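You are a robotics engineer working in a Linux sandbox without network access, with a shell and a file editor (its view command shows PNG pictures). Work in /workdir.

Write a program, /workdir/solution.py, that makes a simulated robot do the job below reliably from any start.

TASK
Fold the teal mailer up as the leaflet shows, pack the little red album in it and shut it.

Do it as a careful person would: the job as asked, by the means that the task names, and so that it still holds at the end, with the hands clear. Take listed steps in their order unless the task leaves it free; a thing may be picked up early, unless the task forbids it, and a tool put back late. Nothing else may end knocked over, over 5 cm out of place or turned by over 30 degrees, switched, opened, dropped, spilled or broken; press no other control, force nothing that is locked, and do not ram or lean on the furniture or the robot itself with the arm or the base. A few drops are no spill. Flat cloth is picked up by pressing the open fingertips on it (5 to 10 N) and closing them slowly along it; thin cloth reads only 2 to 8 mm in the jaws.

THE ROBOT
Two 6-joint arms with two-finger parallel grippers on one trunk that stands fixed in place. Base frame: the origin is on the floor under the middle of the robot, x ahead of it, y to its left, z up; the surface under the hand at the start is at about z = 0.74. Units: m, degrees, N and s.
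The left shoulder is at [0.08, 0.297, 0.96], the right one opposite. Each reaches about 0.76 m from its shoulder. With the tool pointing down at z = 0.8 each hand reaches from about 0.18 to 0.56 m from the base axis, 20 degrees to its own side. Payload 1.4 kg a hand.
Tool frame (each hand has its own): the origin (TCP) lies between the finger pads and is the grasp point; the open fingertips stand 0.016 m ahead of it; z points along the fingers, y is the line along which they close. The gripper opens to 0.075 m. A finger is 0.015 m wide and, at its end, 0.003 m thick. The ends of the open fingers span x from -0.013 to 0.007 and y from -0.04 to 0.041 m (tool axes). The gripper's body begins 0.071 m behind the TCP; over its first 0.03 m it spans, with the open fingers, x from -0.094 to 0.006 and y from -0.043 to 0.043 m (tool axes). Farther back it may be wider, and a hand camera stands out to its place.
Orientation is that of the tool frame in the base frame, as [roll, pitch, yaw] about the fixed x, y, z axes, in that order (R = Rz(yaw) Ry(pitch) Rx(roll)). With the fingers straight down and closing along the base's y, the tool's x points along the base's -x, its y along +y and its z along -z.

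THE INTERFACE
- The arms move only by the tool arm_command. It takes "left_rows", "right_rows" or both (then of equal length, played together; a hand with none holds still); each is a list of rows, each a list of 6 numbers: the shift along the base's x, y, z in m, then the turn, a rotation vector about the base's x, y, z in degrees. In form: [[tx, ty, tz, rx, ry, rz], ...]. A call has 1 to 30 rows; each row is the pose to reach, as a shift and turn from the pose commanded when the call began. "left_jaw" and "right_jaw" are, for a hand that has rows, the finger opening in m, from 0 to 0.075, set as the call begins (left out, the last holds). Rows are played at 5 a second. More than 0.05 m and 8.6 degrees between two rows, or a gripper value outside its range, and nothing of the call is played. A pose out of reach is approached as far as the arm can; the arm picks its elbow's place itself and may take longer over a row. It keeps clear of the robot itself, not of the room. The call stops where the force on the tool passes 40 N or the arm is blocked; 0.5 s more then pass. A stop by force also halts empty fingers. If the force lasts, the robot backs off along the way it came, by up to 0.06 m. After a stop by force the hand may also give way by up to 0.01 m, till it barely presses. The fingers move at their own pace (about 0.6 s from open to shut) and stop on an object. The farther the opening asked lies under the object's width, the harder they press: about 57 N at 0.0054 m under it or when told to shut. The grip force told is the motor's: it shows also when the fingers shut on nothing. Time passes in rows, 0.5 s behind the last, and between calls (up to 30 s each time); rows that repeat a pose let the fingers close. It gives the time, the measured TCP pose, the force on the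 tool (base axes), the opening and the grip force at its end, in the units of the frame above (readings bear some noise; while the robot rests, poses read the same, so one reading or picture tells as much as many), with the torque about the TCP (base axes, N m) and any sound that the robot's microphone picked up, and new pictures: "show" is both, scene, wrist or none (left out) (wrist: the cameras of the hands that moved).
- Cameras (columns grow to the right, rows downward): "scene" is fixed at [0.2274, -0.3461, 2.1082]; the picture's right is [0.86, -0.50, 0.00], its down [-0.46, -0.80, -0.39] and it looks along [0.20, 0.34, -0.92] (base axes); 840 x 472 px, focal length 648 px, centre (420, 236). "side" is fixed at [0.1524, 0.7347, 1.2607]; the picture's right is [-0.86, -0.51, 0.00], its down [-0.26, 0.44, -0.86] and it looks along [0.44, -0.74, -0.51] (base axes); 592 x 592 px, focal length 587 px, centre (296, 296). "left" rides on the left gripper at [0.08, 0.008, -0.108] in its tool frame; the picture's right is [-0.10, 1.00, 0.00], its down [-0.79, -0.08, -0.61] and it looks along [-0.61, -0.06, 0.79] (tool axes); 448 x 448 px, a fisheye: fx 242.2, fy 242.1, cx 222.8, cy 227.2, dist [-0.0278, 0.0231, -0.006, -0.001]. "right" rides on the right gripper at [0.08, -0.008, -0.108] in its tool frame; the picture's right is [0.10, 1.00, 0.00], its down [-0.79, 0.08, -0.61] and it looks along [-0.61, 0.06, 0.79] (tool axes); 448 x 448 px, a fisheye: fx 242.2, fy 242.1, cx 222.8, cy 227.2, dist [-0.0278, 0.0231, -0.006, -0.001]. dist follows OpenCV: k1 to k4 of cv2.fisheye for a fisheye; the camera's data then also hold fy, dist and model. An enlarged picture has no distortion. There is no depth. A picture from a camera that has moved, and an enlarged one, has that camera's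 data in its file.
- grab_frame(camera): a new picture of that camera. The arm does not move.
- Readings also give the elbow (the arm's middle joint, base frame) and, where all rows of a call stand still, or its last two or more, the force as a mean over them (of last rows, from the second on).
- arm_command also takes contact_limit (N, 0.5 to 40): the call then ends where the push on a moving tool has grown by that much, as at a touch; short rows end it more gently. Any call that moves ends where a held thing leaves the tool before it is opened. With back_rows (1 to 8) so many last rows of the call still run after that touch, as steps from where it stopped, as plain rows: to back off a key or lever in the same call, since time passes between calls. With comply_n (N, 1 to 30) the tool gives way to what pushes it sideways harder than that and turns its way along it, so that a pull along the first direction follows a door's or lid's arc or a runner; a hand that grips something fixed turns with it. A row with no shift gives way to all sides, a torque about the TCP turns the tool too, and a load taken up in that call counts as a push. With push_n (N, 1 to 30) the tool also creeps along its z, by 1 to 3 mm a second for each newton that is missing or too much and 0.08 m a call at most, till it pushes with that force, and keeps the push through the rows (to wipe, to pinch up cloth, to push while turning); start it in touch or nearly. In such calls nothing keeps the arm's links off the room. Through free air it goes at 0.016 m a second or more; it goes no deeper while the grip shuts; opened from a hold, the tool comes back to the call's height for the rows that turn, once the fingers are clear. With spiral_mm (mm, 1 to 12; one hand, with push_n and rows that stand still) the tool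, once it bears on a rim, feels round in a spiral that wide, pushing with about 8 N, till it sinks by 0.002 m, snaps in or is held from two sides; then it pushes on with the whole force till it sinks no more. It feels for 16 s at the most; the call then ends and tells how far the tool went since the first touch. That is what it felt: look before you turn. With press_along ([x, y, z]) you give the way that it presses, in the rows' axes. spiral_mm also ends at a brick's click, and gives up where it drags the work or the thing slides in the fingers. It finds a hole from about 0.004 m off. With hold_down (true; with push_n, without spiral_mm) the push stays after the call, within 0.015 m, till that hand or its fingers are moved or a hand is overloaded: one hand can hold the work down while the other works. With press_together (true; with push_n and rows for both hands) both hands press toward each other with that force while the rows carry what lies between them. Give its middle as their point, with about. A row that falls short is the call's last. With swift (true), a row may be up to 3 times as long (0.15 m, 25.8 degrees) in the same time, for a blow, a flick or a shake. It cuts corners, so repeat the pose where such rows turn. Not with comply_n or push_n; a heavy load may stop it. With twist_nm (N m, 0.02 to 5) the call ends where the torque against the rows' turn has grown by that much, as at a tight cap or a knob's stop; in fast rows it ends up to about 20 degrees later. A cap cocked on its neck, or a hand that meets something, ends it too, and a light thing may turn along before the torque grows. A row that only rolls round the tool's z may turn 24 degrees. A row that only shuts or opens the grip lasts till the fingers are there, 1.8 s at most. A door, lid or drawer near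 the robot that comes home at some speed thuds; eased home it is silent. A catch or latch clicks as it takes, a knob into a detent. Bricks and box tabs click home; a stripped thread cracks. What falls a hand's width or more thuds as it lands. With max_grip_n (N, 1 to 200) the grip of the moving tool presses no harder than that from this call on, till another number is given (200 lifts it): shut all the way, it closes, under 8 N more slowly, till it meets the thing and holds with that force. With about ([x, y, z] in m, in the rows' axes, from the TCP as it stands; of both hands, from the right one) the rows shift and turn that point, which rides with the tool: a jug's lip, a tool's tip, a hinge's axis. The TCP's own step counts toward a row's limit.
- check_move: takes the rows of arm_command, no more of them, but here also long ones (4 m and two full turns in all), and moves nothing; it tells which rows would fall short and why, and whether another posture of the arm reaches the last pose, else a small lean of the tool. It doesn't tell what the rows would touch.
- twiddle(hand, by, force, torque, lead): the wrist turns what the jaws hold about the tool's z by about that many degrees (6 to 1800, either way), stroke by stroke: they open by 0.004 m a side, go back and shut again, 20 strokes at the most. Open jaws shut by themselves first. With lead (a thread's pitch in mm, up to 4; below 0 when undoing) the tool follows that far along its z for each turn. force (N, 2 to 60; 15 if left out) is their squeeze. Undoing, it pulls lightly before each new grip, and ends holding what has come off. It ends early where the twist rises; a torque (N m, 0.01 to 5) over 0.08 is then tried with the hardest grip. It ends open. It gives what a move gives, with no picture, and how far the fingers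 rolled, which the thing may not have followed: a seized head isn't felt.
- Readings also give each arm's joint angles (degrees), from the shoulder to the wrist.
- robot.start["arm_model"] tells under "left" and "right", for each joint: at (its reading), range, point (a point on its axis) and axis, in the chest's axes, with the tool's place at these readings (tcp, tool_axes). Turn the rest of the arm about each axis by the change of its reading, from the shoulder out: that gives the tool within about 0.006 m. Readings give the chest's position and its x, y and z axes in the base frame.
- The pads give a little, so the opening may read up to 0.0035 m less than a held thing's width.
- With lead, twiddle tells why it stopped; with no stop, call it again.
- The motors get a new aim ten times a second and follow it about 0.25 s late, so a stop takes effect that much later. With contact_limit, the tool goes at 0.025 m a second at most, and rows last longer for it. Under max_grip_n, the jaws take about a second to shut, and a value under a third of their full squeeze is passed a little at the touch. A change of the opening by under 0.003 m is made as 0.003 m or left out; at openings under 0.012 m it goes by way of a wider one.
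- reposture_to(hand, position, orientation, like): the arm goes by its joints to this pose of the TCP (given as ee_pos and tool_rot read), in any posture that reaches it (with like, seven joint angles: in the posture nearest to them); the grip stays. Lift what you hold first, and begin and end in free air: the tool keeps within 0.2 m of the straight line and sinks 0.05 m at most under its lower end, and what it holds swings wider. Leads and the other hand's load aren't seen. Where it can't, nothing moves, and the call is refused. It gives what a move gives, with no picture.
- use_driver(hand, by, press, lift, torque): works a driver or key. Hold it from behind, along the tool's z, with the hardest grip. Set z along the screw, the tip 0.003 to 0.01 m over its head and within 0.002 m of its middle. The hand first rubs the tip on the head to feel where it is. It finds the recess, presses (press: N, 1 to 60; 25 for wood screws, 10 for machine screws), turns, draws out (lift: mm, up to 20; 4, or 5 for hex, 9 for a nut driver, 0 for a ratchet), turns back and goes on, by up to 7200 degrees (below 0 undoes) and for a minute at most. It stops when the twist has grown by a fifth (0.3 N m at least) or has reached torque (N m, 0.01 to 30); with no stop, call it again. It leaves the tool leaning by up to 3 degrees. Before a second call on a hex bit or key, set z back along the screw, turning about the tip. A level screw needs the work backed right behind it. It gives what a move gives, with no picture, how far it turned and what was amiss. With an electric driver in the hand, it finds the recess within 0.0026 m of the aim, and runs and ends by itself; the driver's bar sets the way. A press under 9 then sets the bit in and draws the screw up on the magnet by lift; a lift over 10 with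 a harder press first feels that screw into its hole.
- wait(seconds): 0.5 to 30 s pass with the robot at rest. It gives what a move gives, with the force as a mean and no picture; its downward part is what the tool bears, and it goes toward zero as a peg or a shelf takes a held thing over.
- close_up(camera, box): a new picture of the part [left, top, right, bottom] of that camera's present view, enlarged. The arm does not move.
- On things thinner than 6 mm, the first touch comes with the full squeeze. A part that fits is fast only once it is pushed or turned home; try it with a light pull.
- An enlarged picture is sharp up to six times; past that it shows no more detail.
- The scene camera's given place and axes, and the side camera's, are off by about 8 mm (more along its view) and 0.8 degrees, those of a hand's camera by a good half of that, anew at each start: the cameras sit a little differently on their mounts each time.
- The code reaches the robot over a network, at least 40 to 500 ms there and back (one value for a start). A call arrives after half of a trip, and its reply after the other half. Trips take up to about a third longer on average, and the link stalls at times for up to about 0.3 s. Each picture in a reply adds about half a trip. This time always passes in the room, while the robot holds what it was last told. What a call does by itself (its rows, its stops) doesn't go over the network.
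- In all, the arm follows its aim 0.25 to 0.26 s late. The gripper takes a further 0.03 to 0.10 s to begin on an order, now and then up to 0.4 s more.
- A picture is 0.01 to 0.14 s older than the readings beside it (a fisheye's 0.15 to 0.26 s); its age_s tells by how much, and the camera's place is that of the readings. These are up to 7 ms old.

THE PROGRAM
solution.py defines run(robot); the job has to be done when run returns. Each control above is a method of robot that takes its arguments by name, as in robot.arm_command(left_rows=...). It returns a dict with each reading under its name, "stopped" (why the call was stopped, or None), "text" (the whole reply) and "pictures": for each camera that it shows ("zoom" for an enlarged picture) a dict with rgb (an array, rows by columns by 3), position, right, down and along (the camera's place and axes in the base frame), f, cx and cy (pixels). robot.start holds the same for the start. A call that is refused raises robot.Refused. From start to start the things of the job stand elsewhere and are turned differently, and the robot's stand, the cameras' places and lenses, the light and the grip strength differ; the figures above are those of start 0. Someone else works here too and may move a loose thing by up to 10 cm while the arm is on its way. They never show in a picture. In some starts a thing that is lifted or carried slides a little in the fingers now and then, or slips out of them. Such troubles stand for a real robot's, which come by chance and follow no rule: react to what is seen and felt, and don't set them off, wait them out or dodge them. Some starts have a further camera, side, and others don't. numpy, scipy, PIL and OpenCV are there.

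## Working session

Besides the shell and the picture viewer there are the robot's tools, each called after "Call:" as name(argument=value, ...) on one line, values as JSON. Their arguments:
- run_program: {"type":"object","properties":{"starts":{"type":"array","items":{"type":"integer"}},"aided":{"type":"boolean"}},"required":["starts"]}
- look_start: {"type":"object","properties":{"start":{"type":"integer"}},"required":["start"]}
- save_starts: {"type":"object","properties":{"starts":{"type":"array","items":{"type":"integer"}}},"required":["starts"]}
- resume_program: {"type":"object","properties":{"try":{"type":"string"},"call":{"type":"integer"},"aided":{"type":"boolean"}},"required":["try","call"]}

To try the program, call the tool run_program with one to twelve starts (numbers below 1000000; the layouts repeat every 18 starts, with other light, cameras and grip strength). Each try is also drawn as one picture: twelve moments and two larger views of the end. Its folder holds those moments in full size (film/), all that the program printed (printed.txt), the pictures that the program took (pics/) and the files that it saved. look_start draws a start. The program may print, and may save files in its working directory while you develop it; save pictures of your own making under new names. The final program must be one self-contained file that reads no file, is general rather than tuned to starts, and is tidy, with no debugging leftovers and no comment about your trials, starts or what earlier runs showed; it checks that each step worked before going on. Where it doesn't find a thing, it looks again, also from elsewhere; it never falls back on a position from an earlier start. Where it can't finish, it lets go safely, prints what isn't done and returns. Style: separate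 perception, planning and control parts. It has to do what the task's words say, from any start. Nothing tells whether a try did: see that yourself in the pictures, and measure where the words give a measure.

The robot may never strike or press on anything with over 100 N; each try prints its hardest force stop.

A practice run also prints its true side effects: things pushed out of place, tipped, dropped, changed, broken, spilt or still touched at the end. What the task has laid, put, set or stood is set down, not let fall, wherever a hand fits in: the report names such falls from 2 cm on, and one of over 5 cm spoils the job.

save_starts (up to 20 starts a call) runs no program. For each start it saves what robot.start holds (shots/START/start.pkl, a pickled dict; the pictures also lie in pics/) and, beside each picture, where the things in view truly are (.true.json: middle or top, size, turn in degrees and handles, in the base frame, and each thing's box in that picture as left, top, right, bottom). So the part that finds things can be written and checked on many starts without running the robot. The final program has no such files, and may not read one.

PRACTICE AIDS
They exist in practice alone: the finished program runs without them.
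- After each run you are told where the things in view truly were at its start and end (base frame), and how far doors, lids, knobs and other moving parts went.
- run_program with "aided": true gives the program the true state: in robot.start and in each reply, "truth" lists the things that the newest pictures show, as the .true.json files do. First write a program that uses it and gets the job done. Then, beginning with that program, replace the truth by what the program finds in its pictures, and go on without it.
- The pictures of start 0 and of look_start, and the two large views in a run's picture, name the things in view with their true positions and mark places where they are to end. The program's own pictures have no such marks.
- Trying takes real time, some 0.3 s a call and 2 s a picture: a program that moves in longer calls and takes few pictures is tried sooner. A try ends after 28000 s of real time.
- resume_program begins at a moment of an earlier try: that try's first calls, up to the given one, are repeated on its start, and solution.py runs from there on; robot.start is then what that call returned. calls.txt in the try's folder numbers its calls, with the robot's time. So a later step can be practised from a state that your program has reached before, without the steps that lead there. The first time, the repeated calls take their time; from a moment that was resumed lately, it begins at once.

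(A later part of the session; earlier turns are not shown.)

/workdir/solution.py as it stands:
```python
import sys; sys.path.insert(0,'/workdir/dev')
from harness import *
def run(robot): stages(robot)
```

```bash
cd /workdir; cat src/i_shut.py src/j_run.py
```

```text
from h_fold import *

ALBUM_PICKING = vec(490, -160, TABLE + ALBUM_SIZE[2])
WING_GRIPS = {hand: Pinch(f"{hand} wing", SIDE[hand] * 110, 192.3, -90 - 42 * SIDE[hand], SIDE[hand]) for hand in HANDS}
TUCK_GRIP = Pinch("tuck", 50, 256.7, -112, 1)
LID_CREASE = vec(0, 59, 54.8)
BACKSTOP_OPENING = 24
BACKSTOP_TIP = pad(BACKSTOP_OPENING)
SHUTTING_PLACE = flat_mailer(420, 25, -48)


def set_mailer_aside(bench):
    goal = placed(bench.box, 390, 90, -89)
    if bench.grips or norm(bench.box.origin - goal.origin) > 25 or abs(bench.box["yaw"] - goal["yaw"]) > 8:
        hold_left_wall(bench)
        bench.carry(bench.toward(goal), pressing(2))
        bench.let_go("left", 30)
        bench.lift_off("left", 60)
        bench.rest("left")
        bench.look(x=8, y=8, yaw=4)


def album_grasp(album, heading, height):
    """Jaws across the album's width, from whichever of its ends lies nearer the heading."""
    heading += wrap(album.yaw + 90 - heading, 180)
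    R = tool(12, heading + 180, heading)
    return Pose(vec(*album.centre[:2], TABLE + height) - R @ TIP, R)


def roomier_heading(album, box):
    def room(heading):
        grasp = album_grasp(album, heading, 7)
        return min(freedom("right", grasp, 75), cKDTree(box.cloud()).query(hand_points(grasp, 75))[0].min())

    return max((album.yaw + 90, album.yaw - 90), key=room)


def pick_album(bench):
    hands, hand = bench.hands, "right"
    bench.find_album([hand])
    for _ in range(4):
        slide_album(bench, ALBUM_PICKING)
        heading = roomier_heading(bench.album, bench.box)
        bench.travel(hand, album_grasp(bench.album, heading, 70), jaw=75, settle=True)
        album = bench.find_album([hand])
        above = album_grasp(album, heading, 35)
        if norm(above.p - hands[hand].aim.p) < 40 and norm(turn_of(above.R @ hands[hand].aim.R.T)) < 15:
            hands.go(hand, above)
            hands.settle(hand)
            hands.go(hand, album_grasp(album, heading, 7), step=10)
            hands.grip({hand: 0}, max_grip_n=30)
            say('album', hand)
            require(holds_album(bench), "the album was missed")
            return
    raise Setback("the album did not lie still")


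def holds_album(bench):
    return bench.hands["right"].jaw == 0 and abs(bench.hands["right"].opening - ALBUM_SIZE[0]) < 5


def place_album(bench, trail):
    """The hand leans away from the upright lid, so the album is set down by one edge first. trail gets the poses passed."""
    hands, hand = bench.hands, "right"
    height = bench.fingertip(hand)[2]

    def holding(x, y, up, force=ZERO):
        return at(bench.box.level(), (x, y, height + up), turn(12 * EX) @ tool(12, 180, 0), force=force)

    def follow(*poses):
        for pose in poses:
            hands.go(hand, pose, swing=8, hold=0)
            trail.append(pose)

    lifted, turned = shifted(hands[hand].aim, 14 * EZ), holding(250, 100, 18)
    follow(lifted, lifted._replace(p=turned.p), halfway(hand, lifted._replace(p=turned.p), turned), turned)
    bench.confirm()
    follow(holding(210, -18, 18), holding(165, -18, 74), holding(5, -18, 74), holding(5, 2, 70))
    say('above', hand); peek('above')
    bench.confirm()
    hands.go(hand, [holding(5, 4, 22), holding(5, 5, 8), holding(5, 5, 8, -3 * EZ)], step=12)
    say('down', hand)
    require(holds_album(bench), "the album slipped out of the fingers")
    hands.go(hand, holding(5, 5, 7), 66, hold=3, max_grip_n=200)
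    hands.go(hand, drawn_back(hands[hand].aim, 80), hold=0)


def album_is_packed(bench):
    """Look into the mailer from above."""
    bench.travel("right", at(bench.box.level(), (40, -20, 130), turn(12 * EX) @ tool(12, 180, 0)), jaw=66)
    box = bench.look(x=10, y=10, yaw=6)
    album = find_album([bench.eyes.wrist("right")], TABLE + CARD)
    note('   album in box', album and (box.own(album.centre).round(), wrap(album.yaw - box["yaw"] - 90, 180)))
    return album is not None and (np.abs(box.own(album.centre)[:2]) < (35, 25)).all()


def pack_album(bench):
    """Carry the album over; if that fails with it still in the fingers, it is put back."""
    hands = bench.hands
    if bench.album is None and album_is_packed(bench):
        return
    pick_album(bench)
    trail, bench.album = [hands["right"].aim], None
    try:
        place_album(bench, trail)
    except Setback:
        if holds_album(bench):
            hands.go("right", trail[::-1], step=15)
        raise
    require(album_is_packed(bench), "the album is not in the mailer")


def winged(box, angle, **angles):
    return box.but({"left wing": angle, "right wing": angle}, **angles)


def fold_wings(bench):
    """Take both wings, turn them in, and lower the lid until they stand between the side walls."""
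    hands = bench.hands
    for hand in HANDS:
        bench.travel(hand, drawn_back(WING_GRIPS[hand].pose(bench.box), 70), jaw=50)
    bench.confirm()
    hands.move({hand: WING_GRIPS[hand].pose(bench.box) for hand in HANDS}, step=15)
    hands.settle(*HANDS)
    bench.close_on(WING_GRIPS)
    bench.look()
    grips()
    bench.carry(bench.toward(winged(placed(bench.box, 462, 0, -90, back=89, lid=0), 0)), step=12)
    box = bench.look(x=8, y=8, yaw=4).level()
    grips()
    bench.carry([winged(box, wing, lid=lid) for wing, lid in ((20, 0), (40, 3), (60, 7), (80, 11), (90, 16))], swing=7)
    peek('twisted')
    bench.carry([winged(box, wing, lid=lid) for wing, lid in ((94, 23), (96, 31), (96, 38))], swing=4)
    peek('swung')
    bench.carry([winged(bench.box, 92)])
    bench.look(lid=6, z=3, pitch=4)
    grips()


def lower_lid(bench):
    """Change over to the tuck flap, and bend the lid down so that it stays half shut."""
    hands = bench.hands
    bench.release("right", 36)
    bench.look(lid=6, z=3, pitch=4, roll=3, yaw=4)
    bench.travel("right", drawn_back(TUCK_GRIP.pose(bench.box), 45), jaw=50, settle=True)
    bench.look()
    hands.go("right", TUCK_GRIP.pose(bench.box), step=12)
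    bench.close_on({"right": TUCK_GRIP})
    hands.go("right", TUCK_GRIP.pose(bench.box, -2.5 * EZ))
    bench.release("left", 36, 55)
    bench.travel("left", at(bench.box.level(), (-170, 30, 110), tool(42, -5, -165)))
    box = bench.look(x=8, y=8, yaw=4, lid=6, pitch=4).level()
    grips()
    with suppress(Halt):
        bench.carry([box.but(lid=lid, tuck=tuck) for lid, tuck in ((46, -3), (58, -15), (70, -15), (82, -20))], pressing(2.5), step=12, hold=15)
    peek('lid down')
    bench.carry([box.but(lid=62, tuck=-10)] + [placed(box, 462 - 42 * t, 25 * t, -90 + 42 * t, lid=52, tuck=-5) for t in (0.1, 0.4, 0.7, 1)], pressing(1))
    bench.release("right", 40, 50)
    bench.box = bench.box.but(lid=47, tuck=0)
    bench.look(x=10, y=10, yaw=6, lid=8, tuck=6)


def along(angle):
    """Direction of the lid, or of the tuck flap, turned forward from upright by the angle."""
    return vec(0, -sin(angle), cos(angle))


def tuck_point(lid, tuck, distance):
    return LID_CREASE + 114.4 * along(lid) + distance * along(lid + tuck)


def backstop(box, y=63, force=0):
    """One left fingertip behind the back wall, the other over its upper edge."""
    return at(box, (0, y, 49), tool(58, -55, -158), BACKSTOP_TIP, (0, -force, -0.2 * force))


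def ready_backstop(bench):
    box = bench.box.level()
    require(norm(box.origin - SHUTTING_PLACE.origin) < 80, "the mailer has slid too far from its place")
    off, ready = norm(bench.hands["left"].pose.p - backstop(box).p), shifted(backstop(box, 78), 5 * EZ)
    if off > 30:
        bench.travel("left", ready, jaw=BACKSTOP_OPENING, settle=True)
    elif off > 6:
        bench.hands.go("left", ready, BACKSTOP_OPENING)
        bench.hands.settle("left")


def push_against_backstop(bench, poses, jaws=(), share=0.65):
    """A halt lets both hands go slack, so the move is then taken up again."""
    box = bench.box.level()
    for way in (poses, poses[-1:], poses[-1:]):
        stops = [backstop(box, force=share * max(0, pose.force @ box.axes[:, 1])) for pose in way]
        with suppress(Halt):
            bench.hands.move({"right": way, "left": stops}, jaws, step=8)
            return


def guide(bench, stages, gain=0.7):
    """Take the right hand through poses and openings, allowing at each for its error and the mailer's give at the one before."""
    box, correction = bench.box.level(), ZERO
    for pose, opening in stages:
        push_against_backstop(bench, [shifted(pose, correction)], {"right": opening})
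        error = (bench.hands["right"].pose.p - pose.p) @ box.axes - (bench.fingertip("left", BACKSTOP_TIP)[1] - 63) * EY
        correction = np.clip(correction - gain * box.axes @ error, -20, 20)
        note('   want', error.round()); say('astride', 'right', pad(opening)); say('stop', 'left', BACKSTOP_TIP); peek('astride')


def on_lid(box, lid, push=0, off=0):
    inward = along(lid + 90)
    return at(box, LID_CREASE + 95 * along(lid) - (off + CARD / 2) * inward, turn(10 * EX) @ tool(0, 0, 0), force=push * inward)


def tuck_is_in(box):
    return box["lid"] > 66 and tuck_point(box["lid"], box["tuck"], 46.3)[1] > -60


def bend_tuck(bench):
    """Bend the tuck flap down over the front wall with the fingers' sloping edges."""
    hands, edge = bench.hands, vec(-20, 0, 0)

    def wedge(lid, tuck, slope, along_lid=0, across=0, off=0):
        point = tuck_point(lid, tuck, 46.3)
        force = along_lid * unit(LID_CREASE - point) + across * along(lid + tuck + 90)
        return at(bench.box.level(), point + off * along(90 - slope), tool(37 - slope, 90, -90), edge, force)

    lid, tuck = bench.box["lid"], bench.box["tuck"]
    if tuck > 20:
        return
    ready_backstop(bench)
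    bench.travel("right", wedge(lid, tuck, 40, off=22), jaw=20, settle=True)
    lid = bench.confirm()["lid"]
    hands.go("left", backstop(bench.box.level()), step=10)
    hands["right"].contact = edge
    lowering = [(lid, tuck, 42), (lid + 5, tuck, 45, 2, 1), (max(lid + 5, 70), tuck, 48, 2.5, 2), (87, tuck, 48, 3.5, 3)]
    bending = [stage for stage in ((87, 20, 46, 4, 4.5), (86, 45, 35, 3, 5), (84, 62, 22, 2, 5.5), (83, 70, 15, 2, 6)) if stage[1] > tuck]
    push_against_backstop(bench, [wedge(*stage) for stage in lowering])
    push_against_backstop(bench, [wedge(*stage) for stage in bending])
    say('wedge', 'right', edge); say('stop', 'left', BACKSTOP_TIP); peek('wedge')
    push_against_backstop(bench, [wedge(84, 62, 20), wedge(84, 40, 25, off=15), wedge(74, 28, 30, off=25)])
    hands["right"].contact = TIP
    bench.box = bench.box.but(lid=72, tuck=30)
    bench.look(unless=[dict(lid=73, tuck=0), dict(lid=60, tuck=45)], x=8, y=8, yaw=6, lid=10, tuck=12)
    require(bench.box["tuck"] > 20, "the tuck flap's crease did not give")


def lower_tuck_edge(bench):
    """Press the lid down until the tuck flap's edge stands only a little above the front wall."""
    for height in (74, 62, 50):
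        box = bench.box.level()
        if box["tuck"] > 68 or tuck_point(box["lid"], box["tuck"], 46.3)[2] < 88:
            return
        low = next((lid for lid in range(50, 87) if tuck_point(lid, box["tuck"], 46.3)[2] < height), 87)
        bench.travel("right", on_lid(box, box["lid"], off=20), jaw=0, settle=True)
        box = bench.confirm().level()
        bench.hands.go("right", [on_lid(box, lid, push) for lid, push in zip(np.linspace(box["lid"], low, 3), (0, 1, 1.5))], step=8, hold=8)
        say('press', 'right'); peek('press')
        bench.lift_off("right", 60)
        bench.box = box.but(lid=low - 3)
        bench.look(unless=[dict(lid=box["lid"])], x=8, y=8, yaw=4, lid=8)


def glance(bench, *guesses):
    """The mailer as it is while the hands are at work on its lid; each guess gives the angles of lid and tuck flap."""
    box = bench.box
    try:
        first, *others = (dict(lid=lid, tuck=tuck) for lid, tuck in guesses)
        bench.box = box.but(first)
        return bench.look(unless=others, z=4, pitch=4, lid=6, tuck=10)
    finally:
        bench.box = box


def overfold_tuck(bench):
    """With one fingertip on the lid, push the tuck flap's edge round with the other pad; then squeeze the fold."""
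    hands, box = bench.hands, bench.box.level()

    def on_edge(lid, tuck, lean, opening, depth, push=0, off=0):
        point = tuck_point(lid, tuck, 46.3)
        return at(box, point + off * along(lid), turn(lean * EX) @ tool(0, 0, 0), pad(opening) - depth * EZ, push * unit(LID_CREASE - point))

    def spanning(lid, tuck, push=0, off=0, depth=bench.varied(9, 11, 7, 12)):
        slant = azimuth((75, depth)) + np.degrees(np.arcsin((46.3 * sin(tuck) + CARD / 2) / np.hypot(75, depth)))
        return on_edge(lid, tuck, slant + lid - 90 - 0.3 * push, 75, depth, push, off)

    def astride(lid, tuck, lean, push, depth):
        opening = min(75, (46.3 * sin(tuck) + CARD + depth * sin(lid - lean)) / cos(lid - lean))
        pose = on_edge(lid, tuck, lean, opening, depth, push)
        return pose._replace(force=pose.force - (tuck > 125) * EZ), opening

    def folded(tuck):
        """The lid rises as the flap goes round, so that the flap's edge passes over the front wall."""
        return min(lid - 3, np.interp(tuck, (40, 55, 100), (74, 71, 60))), tuck

    def squeezing():
        """It is cut short if the lid rises so far that its wings might come out."""
        if glance(bench, (58, 100), (48, 95))["lid"] > 46:
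            yield astride(57, 122, 21, 2.5, 9)
            if glance(bench, (53, 118), (43, 113))["lid"] > 47:
                yield astride(56, 138, 29, 1.5, 11)
                yield astride(56, 138, 29, 1.5, 11)
                yield astride(52, 112, 20, 0.5, 17)

    def span():
        return bench.fingertip("left", BACKSTOP_TIP)[1] - bench.fingertip("right", pad(hands["right"].jaw))[1]

    if box["tuck"] > 68:
        return
    ready_backstop(bench)
    bench.travel("right", shifted(spanning(box["lid"], box["tuck"], off=12), 25 * EZ), jaw=75, settle=True)
    box = bench.confirm().level()
    hands.go("left", backstop(box), step=10)
    lid, tuck, stiffness = box["lid"] + 4, box["tuck"], np.interp(box["tuck"], (32, 55), (1, 0.45))
    hands.go("right", spanning(lid, tuck, off=10), step=10)
    hands.settle("right")
    say('astride', 'right', pad(75)); say('stop', 'left', BACKSTOP_TIP); peek('astride')
    way = [spanning(lid, tuck, off=-3), spanning(lid, tuck, 2 * stiffness), spanning(*folded(tuck + 12), 5 * stiffness)]
    push_against_backstop(bench, way)
    say('astride', 'right', pad(75)); say('stop', 'left', BACKSTOP_TIP); peek('astride')
    for push in (6.5, 7.5, 8.5, 9.5, 10.5, 12):
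        if span() < 140:
            break
        push_against_backstop(bench, [spanning(*folded(max(55, tuck + 25)), push * stiffness)])
        say('astride', 'right', pad(75)); say('stop', 'left', BACKSTOP_TIP); peek('astride')
    state = glance(bench, (65, 75), (56, tuck), (lid, tuck))
    require(span() > 108 and state["lid"] > 50 and state["tuck"] > tuck + 12, "the finger lost the tuck flap's edge")
    push_against_backstop(bench, [on_edge(*folded(100), 17, 70, 8, 3)], {"right": 70})
    say('astride', 'right', pad(72)); say('stop', 'left', BACKSTOP_TIP); peek('astride')
    require(span() > 100, "the finger lost the tuck flap's edge")
    guide(bench, squeezing(), 0.5)
    push_against_backstop(bench, [on_edge(51, 85, 20, 75, 16), shifted(on_edge(50, 72, 20, 75, 14), -6 * box.axes[:, 1])], {"right": 75})
    say('astride', 'right', pad(75)); say('stop', 'left', BACKSTOP_TIP); peek('astride')
    hands.go("right", shifted(on_edge(50, 72, 20, 75, -20), -10 * box.axes[:, 1]), step=10)
    bench.box = box.but(lid=47, tuck=76)
    bench.look(unless=[dict(lid=60, tuck=48), dict(lid=33, tuck=77), dict(lid=lid, tuck=tuck)], x=8, y=8, yaw=6, lid=8, tuck=12)
    require(bench.box["tuck"] > 62, "the tuck flap did not stay folded")


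def enter_tuck(bench):
    """With one fingertip on the tuck flap and one on the lid, guide the flap in behind the front wall."""
    hands, box, lean = bench.hands, bench.box.level(), 26

    def on_flap(lid, tuck, opening, push=0, down=0, off=0, reach=33):
        inward = along(lid + tuck + 90)
        point = tuck_point(lid, tuck, reach) - (off + CARD / 2) * inward
        return at(box, point, turn(lean * EX) @ tool(0, 0, 0), pad(opening), push * inward + down * along(lid + 90))

    def on_both(lid, tuck, opening, *forces):
        return on_flap(lid, tuck, opening, *forces, reach=opening * sin(lean + 90 - lid) / sin(tuck) - 2)

    if tuck_is_in(box):
        return
    ready_backstop(bench)
    bench.travel("right", shifted(on_flap(box["lid"], box["tuck"], 56, off=16), 20 * EZ), jaw=56, settle=True)
    box = bench.confirm().level()
    lid, tuck = box["lid"], box["tuck"]
    hands.move({"left": backstop(box), "right": on_flap(lid, tuck, 56, off=14)}, step=10)
    hands.settle("right")
    push_against_backstop(bench, [on_flap(lid, tuck, 46)], {"right": 46})
    push_against_backstop(bench, [on_flap(55, 95, 46, 2.3), on_flap(55, 112, 46, 3.2)])
    say('flap', 'right', pad(46)); say('stop', 'left', BACKSTOP_TIP); peek('astride')
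    guide(bench, [(on_both(lid, tuck, 38, 2.2, 1.8), 38) for lid, tuck in ((58, 115), (63, 115), (68, 114), (73, 112), (77, 110), (78, 109))])
    back = bench.fingertip("right", pad(-38))
    push_against_backstop(bench, [at(box, back, turn(12 * EX) @ tool(0, 0, 0), pad(-58))], {"right": 58})
    say('open', 'right', pad(58)); peek('open')
    hands.go("right", shifted(hands["right"].aim, 30 * EZ), step=12)
    bench.box = box.but(lid=73, tuck=100)
    bench.look(unless=[dict(lid=68, tuck=70), dict(lid=55, tuck=77)], x=8, y=8, yaw=6, lid=6, tuck=10)
    require(tuck_is_in(bench.box), "the tuck flap did not go in behind the front wall")


def press_lid(bench):
    hands, box = bench.hands, bench.box.level()
    bench.withdraw("left")
    bench.travel("right", on_lid(box, box["lid"], off=20), jaw=0, settle=True)
    box = bench.confirm().level()
    hands.go("right", [on_lid(box, box["lid"]), on_lid(box, max(80, box["lid"]), 3), on_lid(box, 90, 5), on_lid(box, 90, 7)], step=8, hold=10)
    say('press', 'right'); peek('press')
    bench.lift_off("right", 60)
    bench.box = box.but(lid=90, tuck=90)
    bench.rest(*HANDS)
    bench.look(unless=[dict(lid=73, tuck=100), dict(lid=68, tuck=70), dict(lid=80, tuck=50)], x=8, y=8, yaw=4, lid=6, tuck=6)
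    require(bench.box["lid"] > 83 and bench.box["tuck"] > 68, "the lid did not stay shut")
from i_shut import *

STAGES = [
    ("measure the arms", calibrate),
    ("lay the blank out", lay_out, take_front_wall),
    ("crease the back wall", hold_front_wall, crease_back_wall),
    ("fold the front wall", hold_front_wall, fold_front_wall),
    ("fold the back wall", hold_front_wall, fold_back_wall),
    ("fold the left side", hold_front_wall, fold_left_ears, fold_left_wall),
    ("change hands", hold_left_wall),
    ("fold the right side", hold_left_wall, fold_right_ears, fold_right_wall),
    ("pack the album", set_mailer_aside, pack_album),
    ("fold the lid's wings in", fold_wings, lower_lid),
    ("tuck the lid in", bend_tuck, lower_tuck_edge, overfold_tuck, enter_tuck, press_lid),
]
ATTEMPTS = 5


def recover(bench, before, holders):
    """Take the hands away, but for one that held the mailer before and still does, and see how things stand."""
    for hand in HANDS:
        if hand not in holders or hand not in bench.grips or bench.hands[hand].opening < 1.2:
            bench.withdraw(hand)
    if before is None:
        return
    expected = bench.box
    if bench.grips:
        bench.carry([before.level()], pressing(2))
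    bench.box = bench.box.level().but({name: expected[name] for name in HINGES})
    loose = [name for name in HINGES if name not in bench.locked]
    bench.look(unless=[{name: before[name] for name in loose}], x=20, y=20, yaw=10, **dict.fromkeys(loose, 10))


def carry_out(bench, steps):
    before, holders = bench.box, set(bench.grips)
    for bench.attempt in range(ATTEMPTS):
        try:
            if bench.attempt:
                recover(bench, before, holders)
                mark('recover')
            for step in steps:
                step(bench)
                mark(step.__name__)
            return
        except Setback as setback:
            note('SETBACK', step.__name__, setback)
            if bench.attempt == ATTEMPTS - 1:
                raise


def run(robot):
    bench = Bench(robot)
    for index, (_, *steps) in enumerate(STAGES):
        try:
            carry_out(bench, steps)
        except Setback as setback:
            print(f"Not done, because {setback}:", "; ".join(goal for goal, *_ in STAGES[index:]))
            break
    for hand in HANDS:
        with suppress(Setback):
            bench.withdraw(hand)
```

```bash
cd /workdir; cat runs/145_start323/notes.txt | cut -c1-220 | head -70; cat dev/o.sh; cat dev/res.sh; cat dev/pts.sh; grep -n "would meet" runs/145_start323/*.txt | cut -c1-300 | head
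```

```text
  calib [13, 13] misfit 0.48 off [-0.2  0.7 -0.2]
=== calibrate done at call 62
  [66] look [338 125] -61 z-0 p0 r0 n541 b3 | dxy=[0 0] dyaw=-0 tilt=0
  [67] album (array([ 273., -114.,  751.]), 32) (array([ 1.6, -2.5]), 0)
  [73] album (array([ 269., -113.,  751.]), 34) (array([-3. , -1.3]), 2)
   ! 75 ["right hand out of reach, approached as far as the arm can: row 5 (row 5: the arm would meet the robot's body; short by 0.005 m and 0.0 degrees)"]
SETBACK lay_out the right hand fell short
   ! 77 ["right hand out of reach, approached as far as the arm can: row 1 (row 1: the arm would meet the robot's body; short by 0.004 m and 1.0 degrees)"]
  [83] look [338 125] -61 z-0 p0 r0 n801 b3 | dxy=[0 0] dyaw=0 tilt=0
=== recover done at call 83
  [87] look [338 125] -61 z-0 p0 r0 n546 b3 | dxy=[0 0] dyaw=-0 tilt=0
  [88] album (array([ 273., -113.,  751.]), 32) (array([ 1.5, -1.7]), 0)
  [94] album (array([ 270., -112.,  751.]), 34) (array([-2.2, -0.7]), 2)
   ! 96 ["right hand out of reach, approached as far as the arm can: row 5 (row 5: the arm would meet the robot's body; short by 0.006 m and 0.0 degrees)"]
SETBACK lay_out the right hand fell short
   ! 98 ["right hand out of reach, approached as far as the arm can: row 1 (row 1: the arm would meet the robot's body; short by 0.004 m and 1.0 degrees)"]
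  [104] look [338 125] -61 z-0 p0 r0 n801 b3 | dxy=[0 0] dyaw=0 tilt=0
=== recover done at call 104
  [108] look [338 125] -61 z-0 p0 r0 n546 b3 | dxy=[0 0] dyaw=-0 tilt=0
  [109] album (array([ 272., -112.,  751.]), 32) (array([ 0.5, -1. ]), 0)
  [115] album (array([ 270., -113.,  751.]), 32) (array([-1.8, -1.2]), 0)
   ! 117 ["right hand out of reach, approached as far as the arm can: row 5 (row 5: the arm would meet the robot's body; short by 0.006 m and 0.0 degrees)"]
SETBACK lay_out the right hand fell short
   ! 119 ["right hand out of reach, approached as far as the arm can: row 1 (row 1: the arm would meet the robot's body; short by 0.004 m and 1.0 degrees)"]
  [125] look [338 125] -61 z-0 p0 r0 n801 b3 | dxy=[0 0] dyaw=0 tilt=0
=== recover done at call 125
  [129] look [338 125] -61 z-0 p0 r0 n545 b3 | dxy=[0 0] dyaw=-0 tilt=0
  [130] album (array([ 273., -112.,  751.]), 32) (array([ 1., -1.]), 0)
  [136] album (array([ 270., -112.,  751.]), 32) (array([-1.6, -0.8]), 0)
   ! 138 ["right hand out of reach, approached as far as the arm can: row 5 (row 5: the arm would meet the robot's body; short by 0.005 m and 0.0 degrees)"]
SETBACK lay_out the right hand fell short
   ! 140 ["right hand out of reach, approached as far as the arm can: row 1 (row 1: the arm would meet the robot's body; short by 0.004 m and 1.0 degrees)"]
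  [146] look [338 125] -61 z-0 p0 r0 n802 b3 | dxy=[0 0] dyaw=0 tilt=0
=== recover done at call 146
  [150] look [338 125] -61 z-0 p0 r0 n545 b3 | dxy=[0 0] dyaw=-0 tilt=0
  [151] album (array([ 273., -112.,  751.]), 32) (array([ 1.3, -1.1]), 0)
  [157] album (array([ 269., -112.,  751.]), 34) (array([-2.4, -0.8]), 2)
   ! 159 ["right hand out of reach, approached as far as the arm can: row 4 (row 4: the arm would meet the robot's body; short by 0.005 m and 0.0 degrees)"]
SETBACK lay_out the right hand fell short
GAVE UP the right hand fell short at call 160
   ! 161 ["right hand out of reach, approached as far as the arm can: row 1 (row 1: the arm would meet the robot's body; short by 0.004 m and 1.0 degrees)"]
#!/bin/bash
# o.sh RUN: short view of the shutting steps (env F: from which step)
for d in /workdir/runs/$1*; do echo $d; awk "/=== ${F:-}/{f=1} f" $d/notes.txt | sed -E 's/ (f|b)=(8[6-9]|9[0-9])(\([-+][0-9]+\))?//g; s/ (lw|rw)=8[5-9](\([-+][0-9]+\))?//g; s/ (lt|li|rt|ri)=[0-9]+(\([-+][0-9]+\))?//g; s/\] look \[[^]]*\] -?[0-9]+/] look/; s/ dxy=\[[^]]*\] dyaw=-?[0-9]+//; s/ w=[0-9.]+//; s/ +/ /g; s/peek [a-z]+://; s/\[[0-9]+\] //' | awk '/^ (astride|flap|wedge|open|press) r/{r=$0; sub(/ F=.*/,"",r); next} /^ stop l/{l=$0; sub(/ e=.*/,"",l); next} /^ want/{next} {print r l $0; r="";l=""}' | cut -c1-${W:-130} | head -${N:-60}; done
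#!/bin/bash
# res.sh RUN CALL FIRST [LAST]: stub that resumes there
cat > /workdir/solution.py <<EOF
import sys; sys.path.insert(0,'/workdir/dev')
from harness import *
def run(robot): stages(robot,$3,${4:-99},resume=('$1',$2))
EOF
#!/bin/bash
# pts.sh "code" RUN:CALL ... : stub that picks the resume point by the robot's time; code uses R=(run,call)
code="$1"; shift
cat > /workdir/solution.py <<EOF
import sys; sys.path.insert(0,'/workdir/dev')
from harness import *
def run(robot):
    for p in "$*".split():
        r,n=p.split(':'); R=(r,int(n))
        line=open(f'/workdir/runs/{r}/calls.txt').read().split('\n')[int(n)-1].split()
        if abs(float(line[1])-robot.start['time'])<0.3: return $code
EOF
runs/145_start323/notes.txt:6:   ! 75 ["right hand out of reach, approached as far as the arm can: row 5 (row 5: the arm would meet the robot's body; short by 0.005 m and 0.0 degrees)"]
runs/145_start323/notes.txt:8:   ! 77 ["right hand out of reach, approached as far as the arm can: row 1 (row 1: the arm would meet the robot's body; short by 0.004 m and 1.0 degrees)"]
runs/145_start323/notes.txt:14:   ! 96 ["right hand out of reach, approached as far as the arm can: row 5 (row 5: the arm would meet the robot's body; short by 0.006 m and 0.0 degrees)"]
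runs/145_start323/notes.txt:16:   ! 98 ["right hand out of reach, approached as far as the arm can: row 1 (row 1: the arm would meet the robot's body; short by 0.004 m and 1.0 degrees)"]
runs/145_start323/notes.txt:22:   ! 117 ["right hand out of reach, approached as far as the arm can: row 5 (row 5: the arm would meet the robot's body; short by 0.006 m and 0.0 degrees)"]
runs/145_start323/notes.txt:24:   ! 119 ["right hand out of reach, approached as far as the arm can: row 1 (row 1: the arm would meet the robot's body; short by 0.004 m and 1.0 degrees)"]
runs/145_start323/notes.txt:30:   ! 138 ["right hand out of reach, approached as far as the arm can: row 5 (row 5: the arm would meet the robot's body; short by 0.005 m and 0.0 degrees)"]
runs/145_start323/notes.txt:32:   ! 140 ["right hand out of reach, approached as far as the arm can: row 1 (row 1: the arm would meet the robot's body; short by 0.004 m and 1.0 degrees)"]
runs/145_start323/notes.txt:38:   ! 159 ["right hand out of reach, approached as far as the arm can: row 4 (row 4: the arm would meet the robot's body; short by 0.005 m and 0.0 degrees)"]
runs/145_start323/notes.txt:41:   ! 161 ["right hand out of reach, approached as far as the arm can: row 1 (row 1: the arm would meet the robot's body; short by 0.004 m and 1.0 degrees)"]
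```

```bash
cd /workdir; cat src/h_fold.py
```

```text
from g_job import *

FRONT_GRIP = Pinch("front", 46, -88, 123, -1)
WALL_GRIP = Pinch("left outer", -135, -8, 45, -1, 4.85)
BACK_CREASE = vec(0, 59, CARD / 2)


def pressing(newtons):
    return lambda hand, state: -newtons * EZ


def placed(box, x, y, yaw, **angles):
    return box.level().but(x=x, y=y, yaw=yaw, **angles)


def raised(box, angle, **angles):
    """The base raised about its back crease."""
    return box.tipped(BACK_CREASE, pitch=-angle).but(**angles)


def flap_height(box):
    return box.spot("left inner", -204.5, 0)[2]


def pry_up_flap(bench, push):
    """Lift the end of the left flap by the friction of a finger pad, while the other hand holds the base down."""
    hands, opening = bench.hands, 40
    bench.travel("left", at(bench.box, (-216, 0, 30), tool(12, 0, -90), pad(opening)), jaw=opening, settle=True)
    bench.confirm()
    bench.hold_down("right", vec(-30, 0, CARD), tool(40, 190, 280), 13)
    box = bench.look().level()

    def finger(x, z, inward=0, down=0):
        return at(box, (x, 0, z), tool(12, 0, -90), pad(opening), (inward, 0, -down))

    hands["left"].contact = pad(opening)
    hands.go("left", finger(-216, 15))
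    hands.settle("left")
    hands.go("left", [finger(-214, 0), finger(-214, 0, 0, 9)], step=10)
    z = bench.fingertip("left", pad(opening))[2]
    hands.go("left", finger(-204, z, push, 9), step=4)
    hands.go("left", [finger(-204, z, push, 1), finger(-204, z + 4, push)], rows=11)
    x = bench.fingertip("left", pad(opening))[0]
    hands.go("left", [finger(x + 58 * (1 - cos(a)), z + 60 * sin(a), push * cos(a), push * sin(a)) for a in (15, 30, 45, 55, 65)],
             step=4, hold=6)
    hands.go("left", [finger(x + 33, z + 58), finger(x + 20, z + 66), finger(-235, 60)], step=10)
    hands["left"].contact = TIP
    bench.box = box.but({"left top": 15})


def pinch_flap(bench):
    """Get a finger under the left flap and take it by its faces."""
    hands = bench.hands
    for push in (6, 6, 7, 7, 8, 8):
        if flap_height(bench.box) < 14:
            pry_up_flap(bench, push)
            hands.go("left", at(bench.box, (-230, 0, 40), tool(52, 0, -90), pad(40)), swing=8)
            bench.look(left_top=12)
            note('   flap', flap_height(bench.box))
    require(flap_height(bench.box) >= 14, "the side flap did not come up")
    box, R = bench.box.level(), tool(52, 0, -90)
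    hands.go("left", [at(box, (x, 0, z), R, pad(40)) for x, z in ((-222, 25), (-214, 5), (-200, 5), (-178, 6))], step=10)
    hands.go("left", at(box, (-173, 0, 18), R, pad(3)), 0, rows=3, hold=4)
    require(hands["left"].opening > 1.2, "the side flap was missed")


def take_front_wall(bench):
    """Lift the blank by its left flap, so that the right hand can take the front wall in the air."""
    hands = bench.hands
    pinch_flap(bench)
    box = bench.box.level()
    bench.lift_off("right", 30)
    R = turn(40 * EX) @ tool(35, 180, 0)
    grasp = drawn_back(at(box, (35, -78, 72), R), 7)
    hands.go("right", [at(box, (120, -60, 110), tool(40, 150, 0)), drawn_back(grasp, 50)], 70)
    hands.go("left", at(box, (-172, 0, 96), turn(-20 * EX) @ tool(55, 0, -90)), step=12)
    bench.box = box.but(z=TABLE + 45, pitch=-12, roll=8, lid=3, back=5)
    bench.look(x=10, y=10, z=15, yaw=5, pitch=8, roll=8, left_top=10, left_outer=10, back=8, lid=8, right_outer=8)
    hands.go("right", grasp, step=12)
    bench.close_on({"right": FRONT_GRIP})
    bench.release("left", 40)
    bench.box = box.but(front=55)
    bench.carry([bench.box], pressing(2))
    bench.look(x=12, y=12, yaw=6, left_top=8, front=6)
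    grips()


def hold_front_wall(bench):
    """Take the front wall again if the right hand has lost it."""
    if "right" in bench.grips:
        return

    def grasp(back):
        box = bench.box.level()
        steep = FRONT_GRIP.pose(box.but(front=max(70, box["front"])))
        return above_table(drawn_back(FRONT_GRIP.pose(box), back)._replace(R=steep.R), 50)

    bench.travel("right", grasp(55), jaw=50, settle=True)
    bench.confirm()
    bench.hands.go("right", grasp(0), step=10)
    bench.close_on({"right": FRONT_GRIP})
    bench.carry([bench.box.level().but(front=max(60, bench.box["front"]))], pressing(2))
    bench.look(x=10, y=10, yaw=6, front=6)


def crease_back_wall(bench):
    """Raise the base against the back wall that is held down, so that the lid stands off the table afterwards."""
    box = placed(bench.box, 372, 40, -85)
    bench.carry([box, raised(box, 25, front=28, back=25)])
    bench.look(x=8, y=8, z=5, yaw=4, pitch=6, back=6)
    flat = bench.box.tipped(BACK_CREASE, pitch=0, roll=0).level().but(back=0)
    R = flat.axes @ tool(30, -35, 175)
    bench.hold_down("left", bench.box.own(flat.origin + flat.axes @ vec(-75, 88, CARD)), bench.box.axes.T @ R, 13)
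    bench.carry([raised(flat, angle, front=front, back=angle) for angle, front in ((50, 28), (70, 25), (78, 22))], hold=20)
    bench.carry([raised(flat, angle, front=front, back=angle) for angle, front in ((60, 25), (42, 28))], hold=0)
    bench.lift_off("left", 80)
    bench.carry([raised(flat, angle, front=front, back=35) for angle, front in ((20, 35), (0, 50))])
    bench.rest("left")
    bench.look(x=8, y=8, yaw=4, back=12, lid=4)
    require(bench.box["back"] > 20, "the back wall's crease did not give")


def fold_front_wall(bench):
    bench.carry([bench.box.level().but(front=75), placed(bench.box, 360, 50, -100, front=90)], pressing(2))
    box = bench.look(x=8, y=8, yaw=4, front=5).level()
    bench.hold_down("left", vec(-65, 10, CARD), tool(35, 0, -90), 12)
    bench.carry([box.but(front=angle) for angle in (110, 128, 142)], pressing(2))
    bench.hands.wait(15)
    bench.carry([box.but(front=angle) for angle in (130, 105, 78)], hold=0)
    bench.lift_off("left", 80)
    bench.carry(bench.toward(placed(bench.box, 350, 30, -55, front=76)))
    bench.look(x=10, y=10, yaw=5, pitch=3, back=8, front=5)
    grips()


def fold_back_wall(bench):
    """Take the lid by its left wing and bend the back wall far over, raising the base to meet it."""
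    hands, grip = bench.hands, Pinch("left wing", -103, 181, -35, -1)
    bench.travel("left", drawn_back(grip.pose(bench.box), 60), jaw=70)
    bench.look(back=4, lid=4)
    hands.go("left", grip.pose(bench.box), step=12)
    hands.settle("left")
    bench.close_on({"left": grip})
    bench.look(back=4, lid=4)
    grips()
    box = placed(bench.box, 350, 30, -80, front=76, back=90, lid=0).but({"left wing": 0})

    def forces(hand, state):
        share = state["pitch"] / -43
        if hand == "right":
            return share * vec(0, 3.5, 3.3)
        return turn(state["back"] * EX) @ vec(0, -3, np.interp(state["back"], (40, 90, 158), (0, 1.2, 5.5)))

    over = [raised(box, 43 * t, front=76 - 38 * t, back=90 + 68 * t, lid=-4 * t) for t in (0.25, 0.5, 0.75, 1)]
    bench.carry(bench.toward(box) + over, forces)
    say('over','left'); say('over','right'); peek('back over')
    hands.wait(20)
    bench.carry([raised(box, 43 * t, front=80 - 42 * t, back=94 + 62 * t) for t in (0.75, 0.5, 0.25, 0)])
    bench.release("left", 70)
    bench.box = bench.box.but(back=85)
    bench.carry([placed(bench.box, 370, 30, -92, front=82)], pressing(5))
    bench.look(x=8, y=8, yaw=4, back=10, lid=6, front=5)
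    require(bench.box["back"] > 65, "the back wall did not stay up")


def fold_ear(bench, hand, wall, end):
    """Push an ear round, well past square, with the closed fingertips."""
    hands, ear, k, s = bench.hands, f"{hand} {wall} ear", SIDE[hand], 1 if wall == "back" else -1
    box = bench.box
    if box[ear] > 65:
        return

    def finger(angle, radius=38, up=0, push=0):
        round_by = 0.3 * np.clip(angle, 0, 140)
        R = hand_tool(hand, 50, 180 - round_by, 270 - round_by) if wall == "back" else hand_tool(hand, 50, 180, 0)
        point = box.but({ear: angle}).spot(ear, k * (90 + radius), s * 84)
        return at(box, point + up * EZ, R, force=push * vec(-k * sin(angle), -s * cos(angle), 0))

    bench.travel(hand, finger(-25, 80, 30), jaw=0, settle=True)
    box = bench.look()
    hands.go(hand, [finger(-25, 72, 5), finger(-30, 47)], hold=0)
    hands.go(hand, [finger(angle, push=1.5 * angle / end) for angle in np.linspace(0, end, 8)], step=12)
    hands.wait(10)
    hands.go(hand, [finger(100), finger(65), finger(50, 60, 10), finger(40, 90, 40)], step=15)
    bench.box = box.but({ear: 75})
    bench.look(**{ear: 20, "back": 10})
    require(bench.box[ear] > 55, f"the {ear} did not stay in")


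def fold_left_ears(bench):
    fold_ear(bench, "left", "front", 128)
    fold_ear(bench, "left", "back", 148)


def right_back_wall(bench, hand):
    """Push the sagging lid upright from behind its wing."""
    for attempt in range(3):
        if bench.box["back"] > 78:
            return
        box, k, R = bench.box, SIDE[hand], hand_tool(hand, 55, 180, 270)
        _, y, z = box.spot(f"{hand} wing", k * 108, 170)
        bench.travel(hand, at(box, (k * 165, y + 30, z - 10), R), jaw=0)
        bench.hands.go(hand, at(box, (k * 106, y + 30, z - 10), R), hold=0)
        bench.hands.go(hand, at(box, (k * 106, 54 - 6 * attempt, 108), R, force=-EY), step=10, hold=10)
        peek('nudged')
        bench.hands.go(hand, [at(box, (k * x, 110, 105), R) for x in (106, 170)], step=12)
        bench.box = box.but(back=78)
        bench.look(back=12)


def over_side(hand, box, out, z, lean, opening=0, force=(0, 0), y=-12):
    """Jaws across a side wall; out and z place the end of the inner finger."""
    k, R = SIDE[hand], turn(20 * EX) @ hand_tool(hand, lean, 180, -90)
    return at(box, (k * out, y, z), R, pad(-np.sign(k * R[0, 1]) * opening), (k * force[0], 0, force[1]))


def side_creases(hand):
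    return [f"{hand} {name}" for name in ("outer", "top", "inner", "front ear", "back ear")]


def raise_side_wall(bench, hand):
    """Tip the mailer so that the side flap leaves the table, get the fingers under it, and stand it up."""
    hands, k = bench.hands, SIDE[hand]
    outer, top, inner, *ears = side_creases(hand)
    box = bench.box.level()

    def raising(*angles):
        return [over_side(hand, box, 93 + 85 * cos(a), 1.5 + 85 * sin(a), 50) for a in angles]

    bench.travel(hand, over_side(hand, box, 232, 45, 50), jaw=0)
    bench.carry([box.tipped(vec(-k * 93, 0, 0), roll=-k * 9)])
    hands.go(hand, [over_side(hand, box, 230, 10, 50), over_side(hand, box, 172, 14, 50)] + raising(20), step=12, hold=0)
    bench.carry([box.but(front=90)], pressing(4), hold=0)
    hands.go(hand, raising(35), step=12)
    bench.box = bench.box.but({outer: 23, top: box[top] + 12, inner: 6})
    box = bench.look(**{outer: 10, top: 10}).level()
    require(box[outer] > 12, "the finger did not get under the side flap")
    hands.go(hand, raising(55, 75, 88), step=12)
    bench.box = box.but({outer: 76, **dict.fromkeys(ears, 88)})
    box = bench.look(**{outer: 8, top: 8}).level()
    for out, z, opening in ((92, 82, 30), (90, 84, 52)):
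        hands.go(hand, over_side(hand, box, out, z, 45, opening), opening, rows=2)


def raise_creased_wall(bench, hand):
    """Stand up a wall that was rolled before and has sprung open."""
    bench.travel(hand, over_side(hand, bench.box.level(), 112, 112, 55, 70), jaw=70, settle=True)
    box = bench.confirm().level()
    bench.carry([box.but(front=90)], pressing(4))
    bench.hands.go(hand, over_side(hand, box, 85, 95, 55, 70), step=8)


def wall_is_rolled(box, hand):
    return box[f"{hand} outer"] > 78 and box[f"{hand} top"] + box[f"{hand} inner"] > 150


def count_as_locked(bench, hand):
    """From now on the creases of that side are taken to be square."""
    bench.box = bench.box.but(dict.fromkeys(side_creases(hand), 90))
    bench.locked.update(side_creases(hand))


def tabs_clicked(bench, hand):
    if "click" in bench.hands.heard:
        count_as_locked(bench, hand)
    return f"{hand} outer" in bench.locked


def roll_inner_wall(bench, hand):
    """Roll the inner wall down over the ears, squeeze it against them and draw its tabs down into their slots."""
    hands, box = bench.hands, bench.box.level()

    def finger(*place, **more):
        return over_side(hand, box, *place, **more)

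    hands.go(hand, [finger(64, 79, 42, 52, (-1, -1)), finger(52, 56, 25, 52, (-1, -2))], 52, step=8)
    peek('over')
    hands.go(hand, finger(55, 38, 15, 45, (0, -2)), 45, step=8)
    peek('mid')
    hands.go(hand, [finger(55, 20, 0, 42, (0, -1)), finger(55, 15, -3, 42)], 42, step=8, hold=3)
    say('down', hand); peek('down')
    hands.go(hand, finger(88, 17, -3), 0, rows=3, hold=6)
    say('squeeze', hand); peek('squeeze')
    for grip, push in ((15, 14), (22, 20)):
        if not tabs_clicked(bench, hand):
            with suppress(Halt):
                hands.go(hand, finger(90, 16, -13, force=(0, -push)), 0, swing=4, hold=4, max_grip_n=grip)
            say('lever', hand); peek('lever')
    bench.box = box.but(dict.fromkeys(side_creases(hand), 90), front=87, back=86)
    hands.go(hand, finger(90, 17, -6), hold=0)
    hands.go(hand, finger(90, 18, -3), 35, hold=3, max_grip_n=200)
    hands.go(hand, finger(90, 72, 0), hold=0)
    hands.grip({hand: 0})
    bench.look(unless=[] if tabs_clicked(bench, hand) else [dict(zip(side_creases(hand), (52, 37, 65)))])
    require(wall_is_rolled(bench.box, hand), f"the {hand} wall sprang open")


def seat_side_wall(bench, hand):
    """Press the inner edge of the wall's top down with the fingertips, with the front wall and its ears square."""
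    hands = bench.hands
    bench.carry([bench.box.level().but(front=93)], pressing(4))
    box = bench.look(x=8, y=8).level()
    for out in (87, 85, 89):
        hands.go(hand, over_side(hand, box, out, 65, 0), hold=1)
        hands.settle(hand)
        hands.go(hand, [over_side(hand, box, out, 57, 0, force=(0, -push)) for push in (0, 10)], step=8)
        say('seat', hand); peek('seat')
        if bench.fingertip(hand)[2] > 48:
            hands.go(hand, over_side(hand, box, out, 57, 0, force=(0, -18)))
            say('seat', hand); peek('seat')
        hands.go(hand, over_side(hand, box, out, 57, 0), hold=0)
    bench.lift_off(hand, 20)
    require(tabs_clicked(bench, hand) or bench.attempt > 1, f"the {hand} wall's tabs did not click home")
    require(wall_is_rolled(bench.look(), hand), f"the {hand} wall sprang open")
    count_as_locked(bench, hand)


def fold_side_wall(bench, hand):
    if wall_is_rolled(bench.box, hand):
        bench.travel(hand, over_side(hand, bench.box.level(), 90, 80, 0), jaw=0)
        bench.confirm()
    else:
        bench.hands.heard = ""
        right_back_wall(bench, hand)
        (raise_side_wall if bench.box[f"{hand} inner"] < 35 else raise_creased_wall)(bench, hand)
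        mark('raise')
        roll_inner_wall(bench, hand)
    seat_side_wall(bench, hand)


def fold_left_wall(bench):
    fold_side_wall(bench, "left")


def hold_left_wall(bench):
    """Hand the mailer over to the left hand, unless that holds it already."""
    if "left" in bench.grips:
        return
    if "right" in bench.grips:
        bench.carry([placed(bench.box, 390, 30, -85)], pressing(2))
    bench.travel("left", shifted(WALL_GRIP.pose(bench.box), 50 * EZ), jaw=40, settle=True)
    bench.hands.go("left", WALL_GRIP.pose(bench.confirm()), step=12)
    bench.close_on({"left": WALL_GRIP}, (6, 12))
    if "right" in bench.grips:
        bench.release("right", 30, 65)
    bench.carry(bench.toward(placed(bench.box, 390, 30, -85)), pressing(2))
    bench.carry([bench.box], pressing(8))
    bench.look(x=8, y=8, yaw=4)


def fold_right_ears(bench):
    fold_ear(bench, "right", "front", 122)
    fold_ear(bench, "right", "back", 135)


def fold_right_wall(bench):
    fold_side_wall(bench, "right")
```

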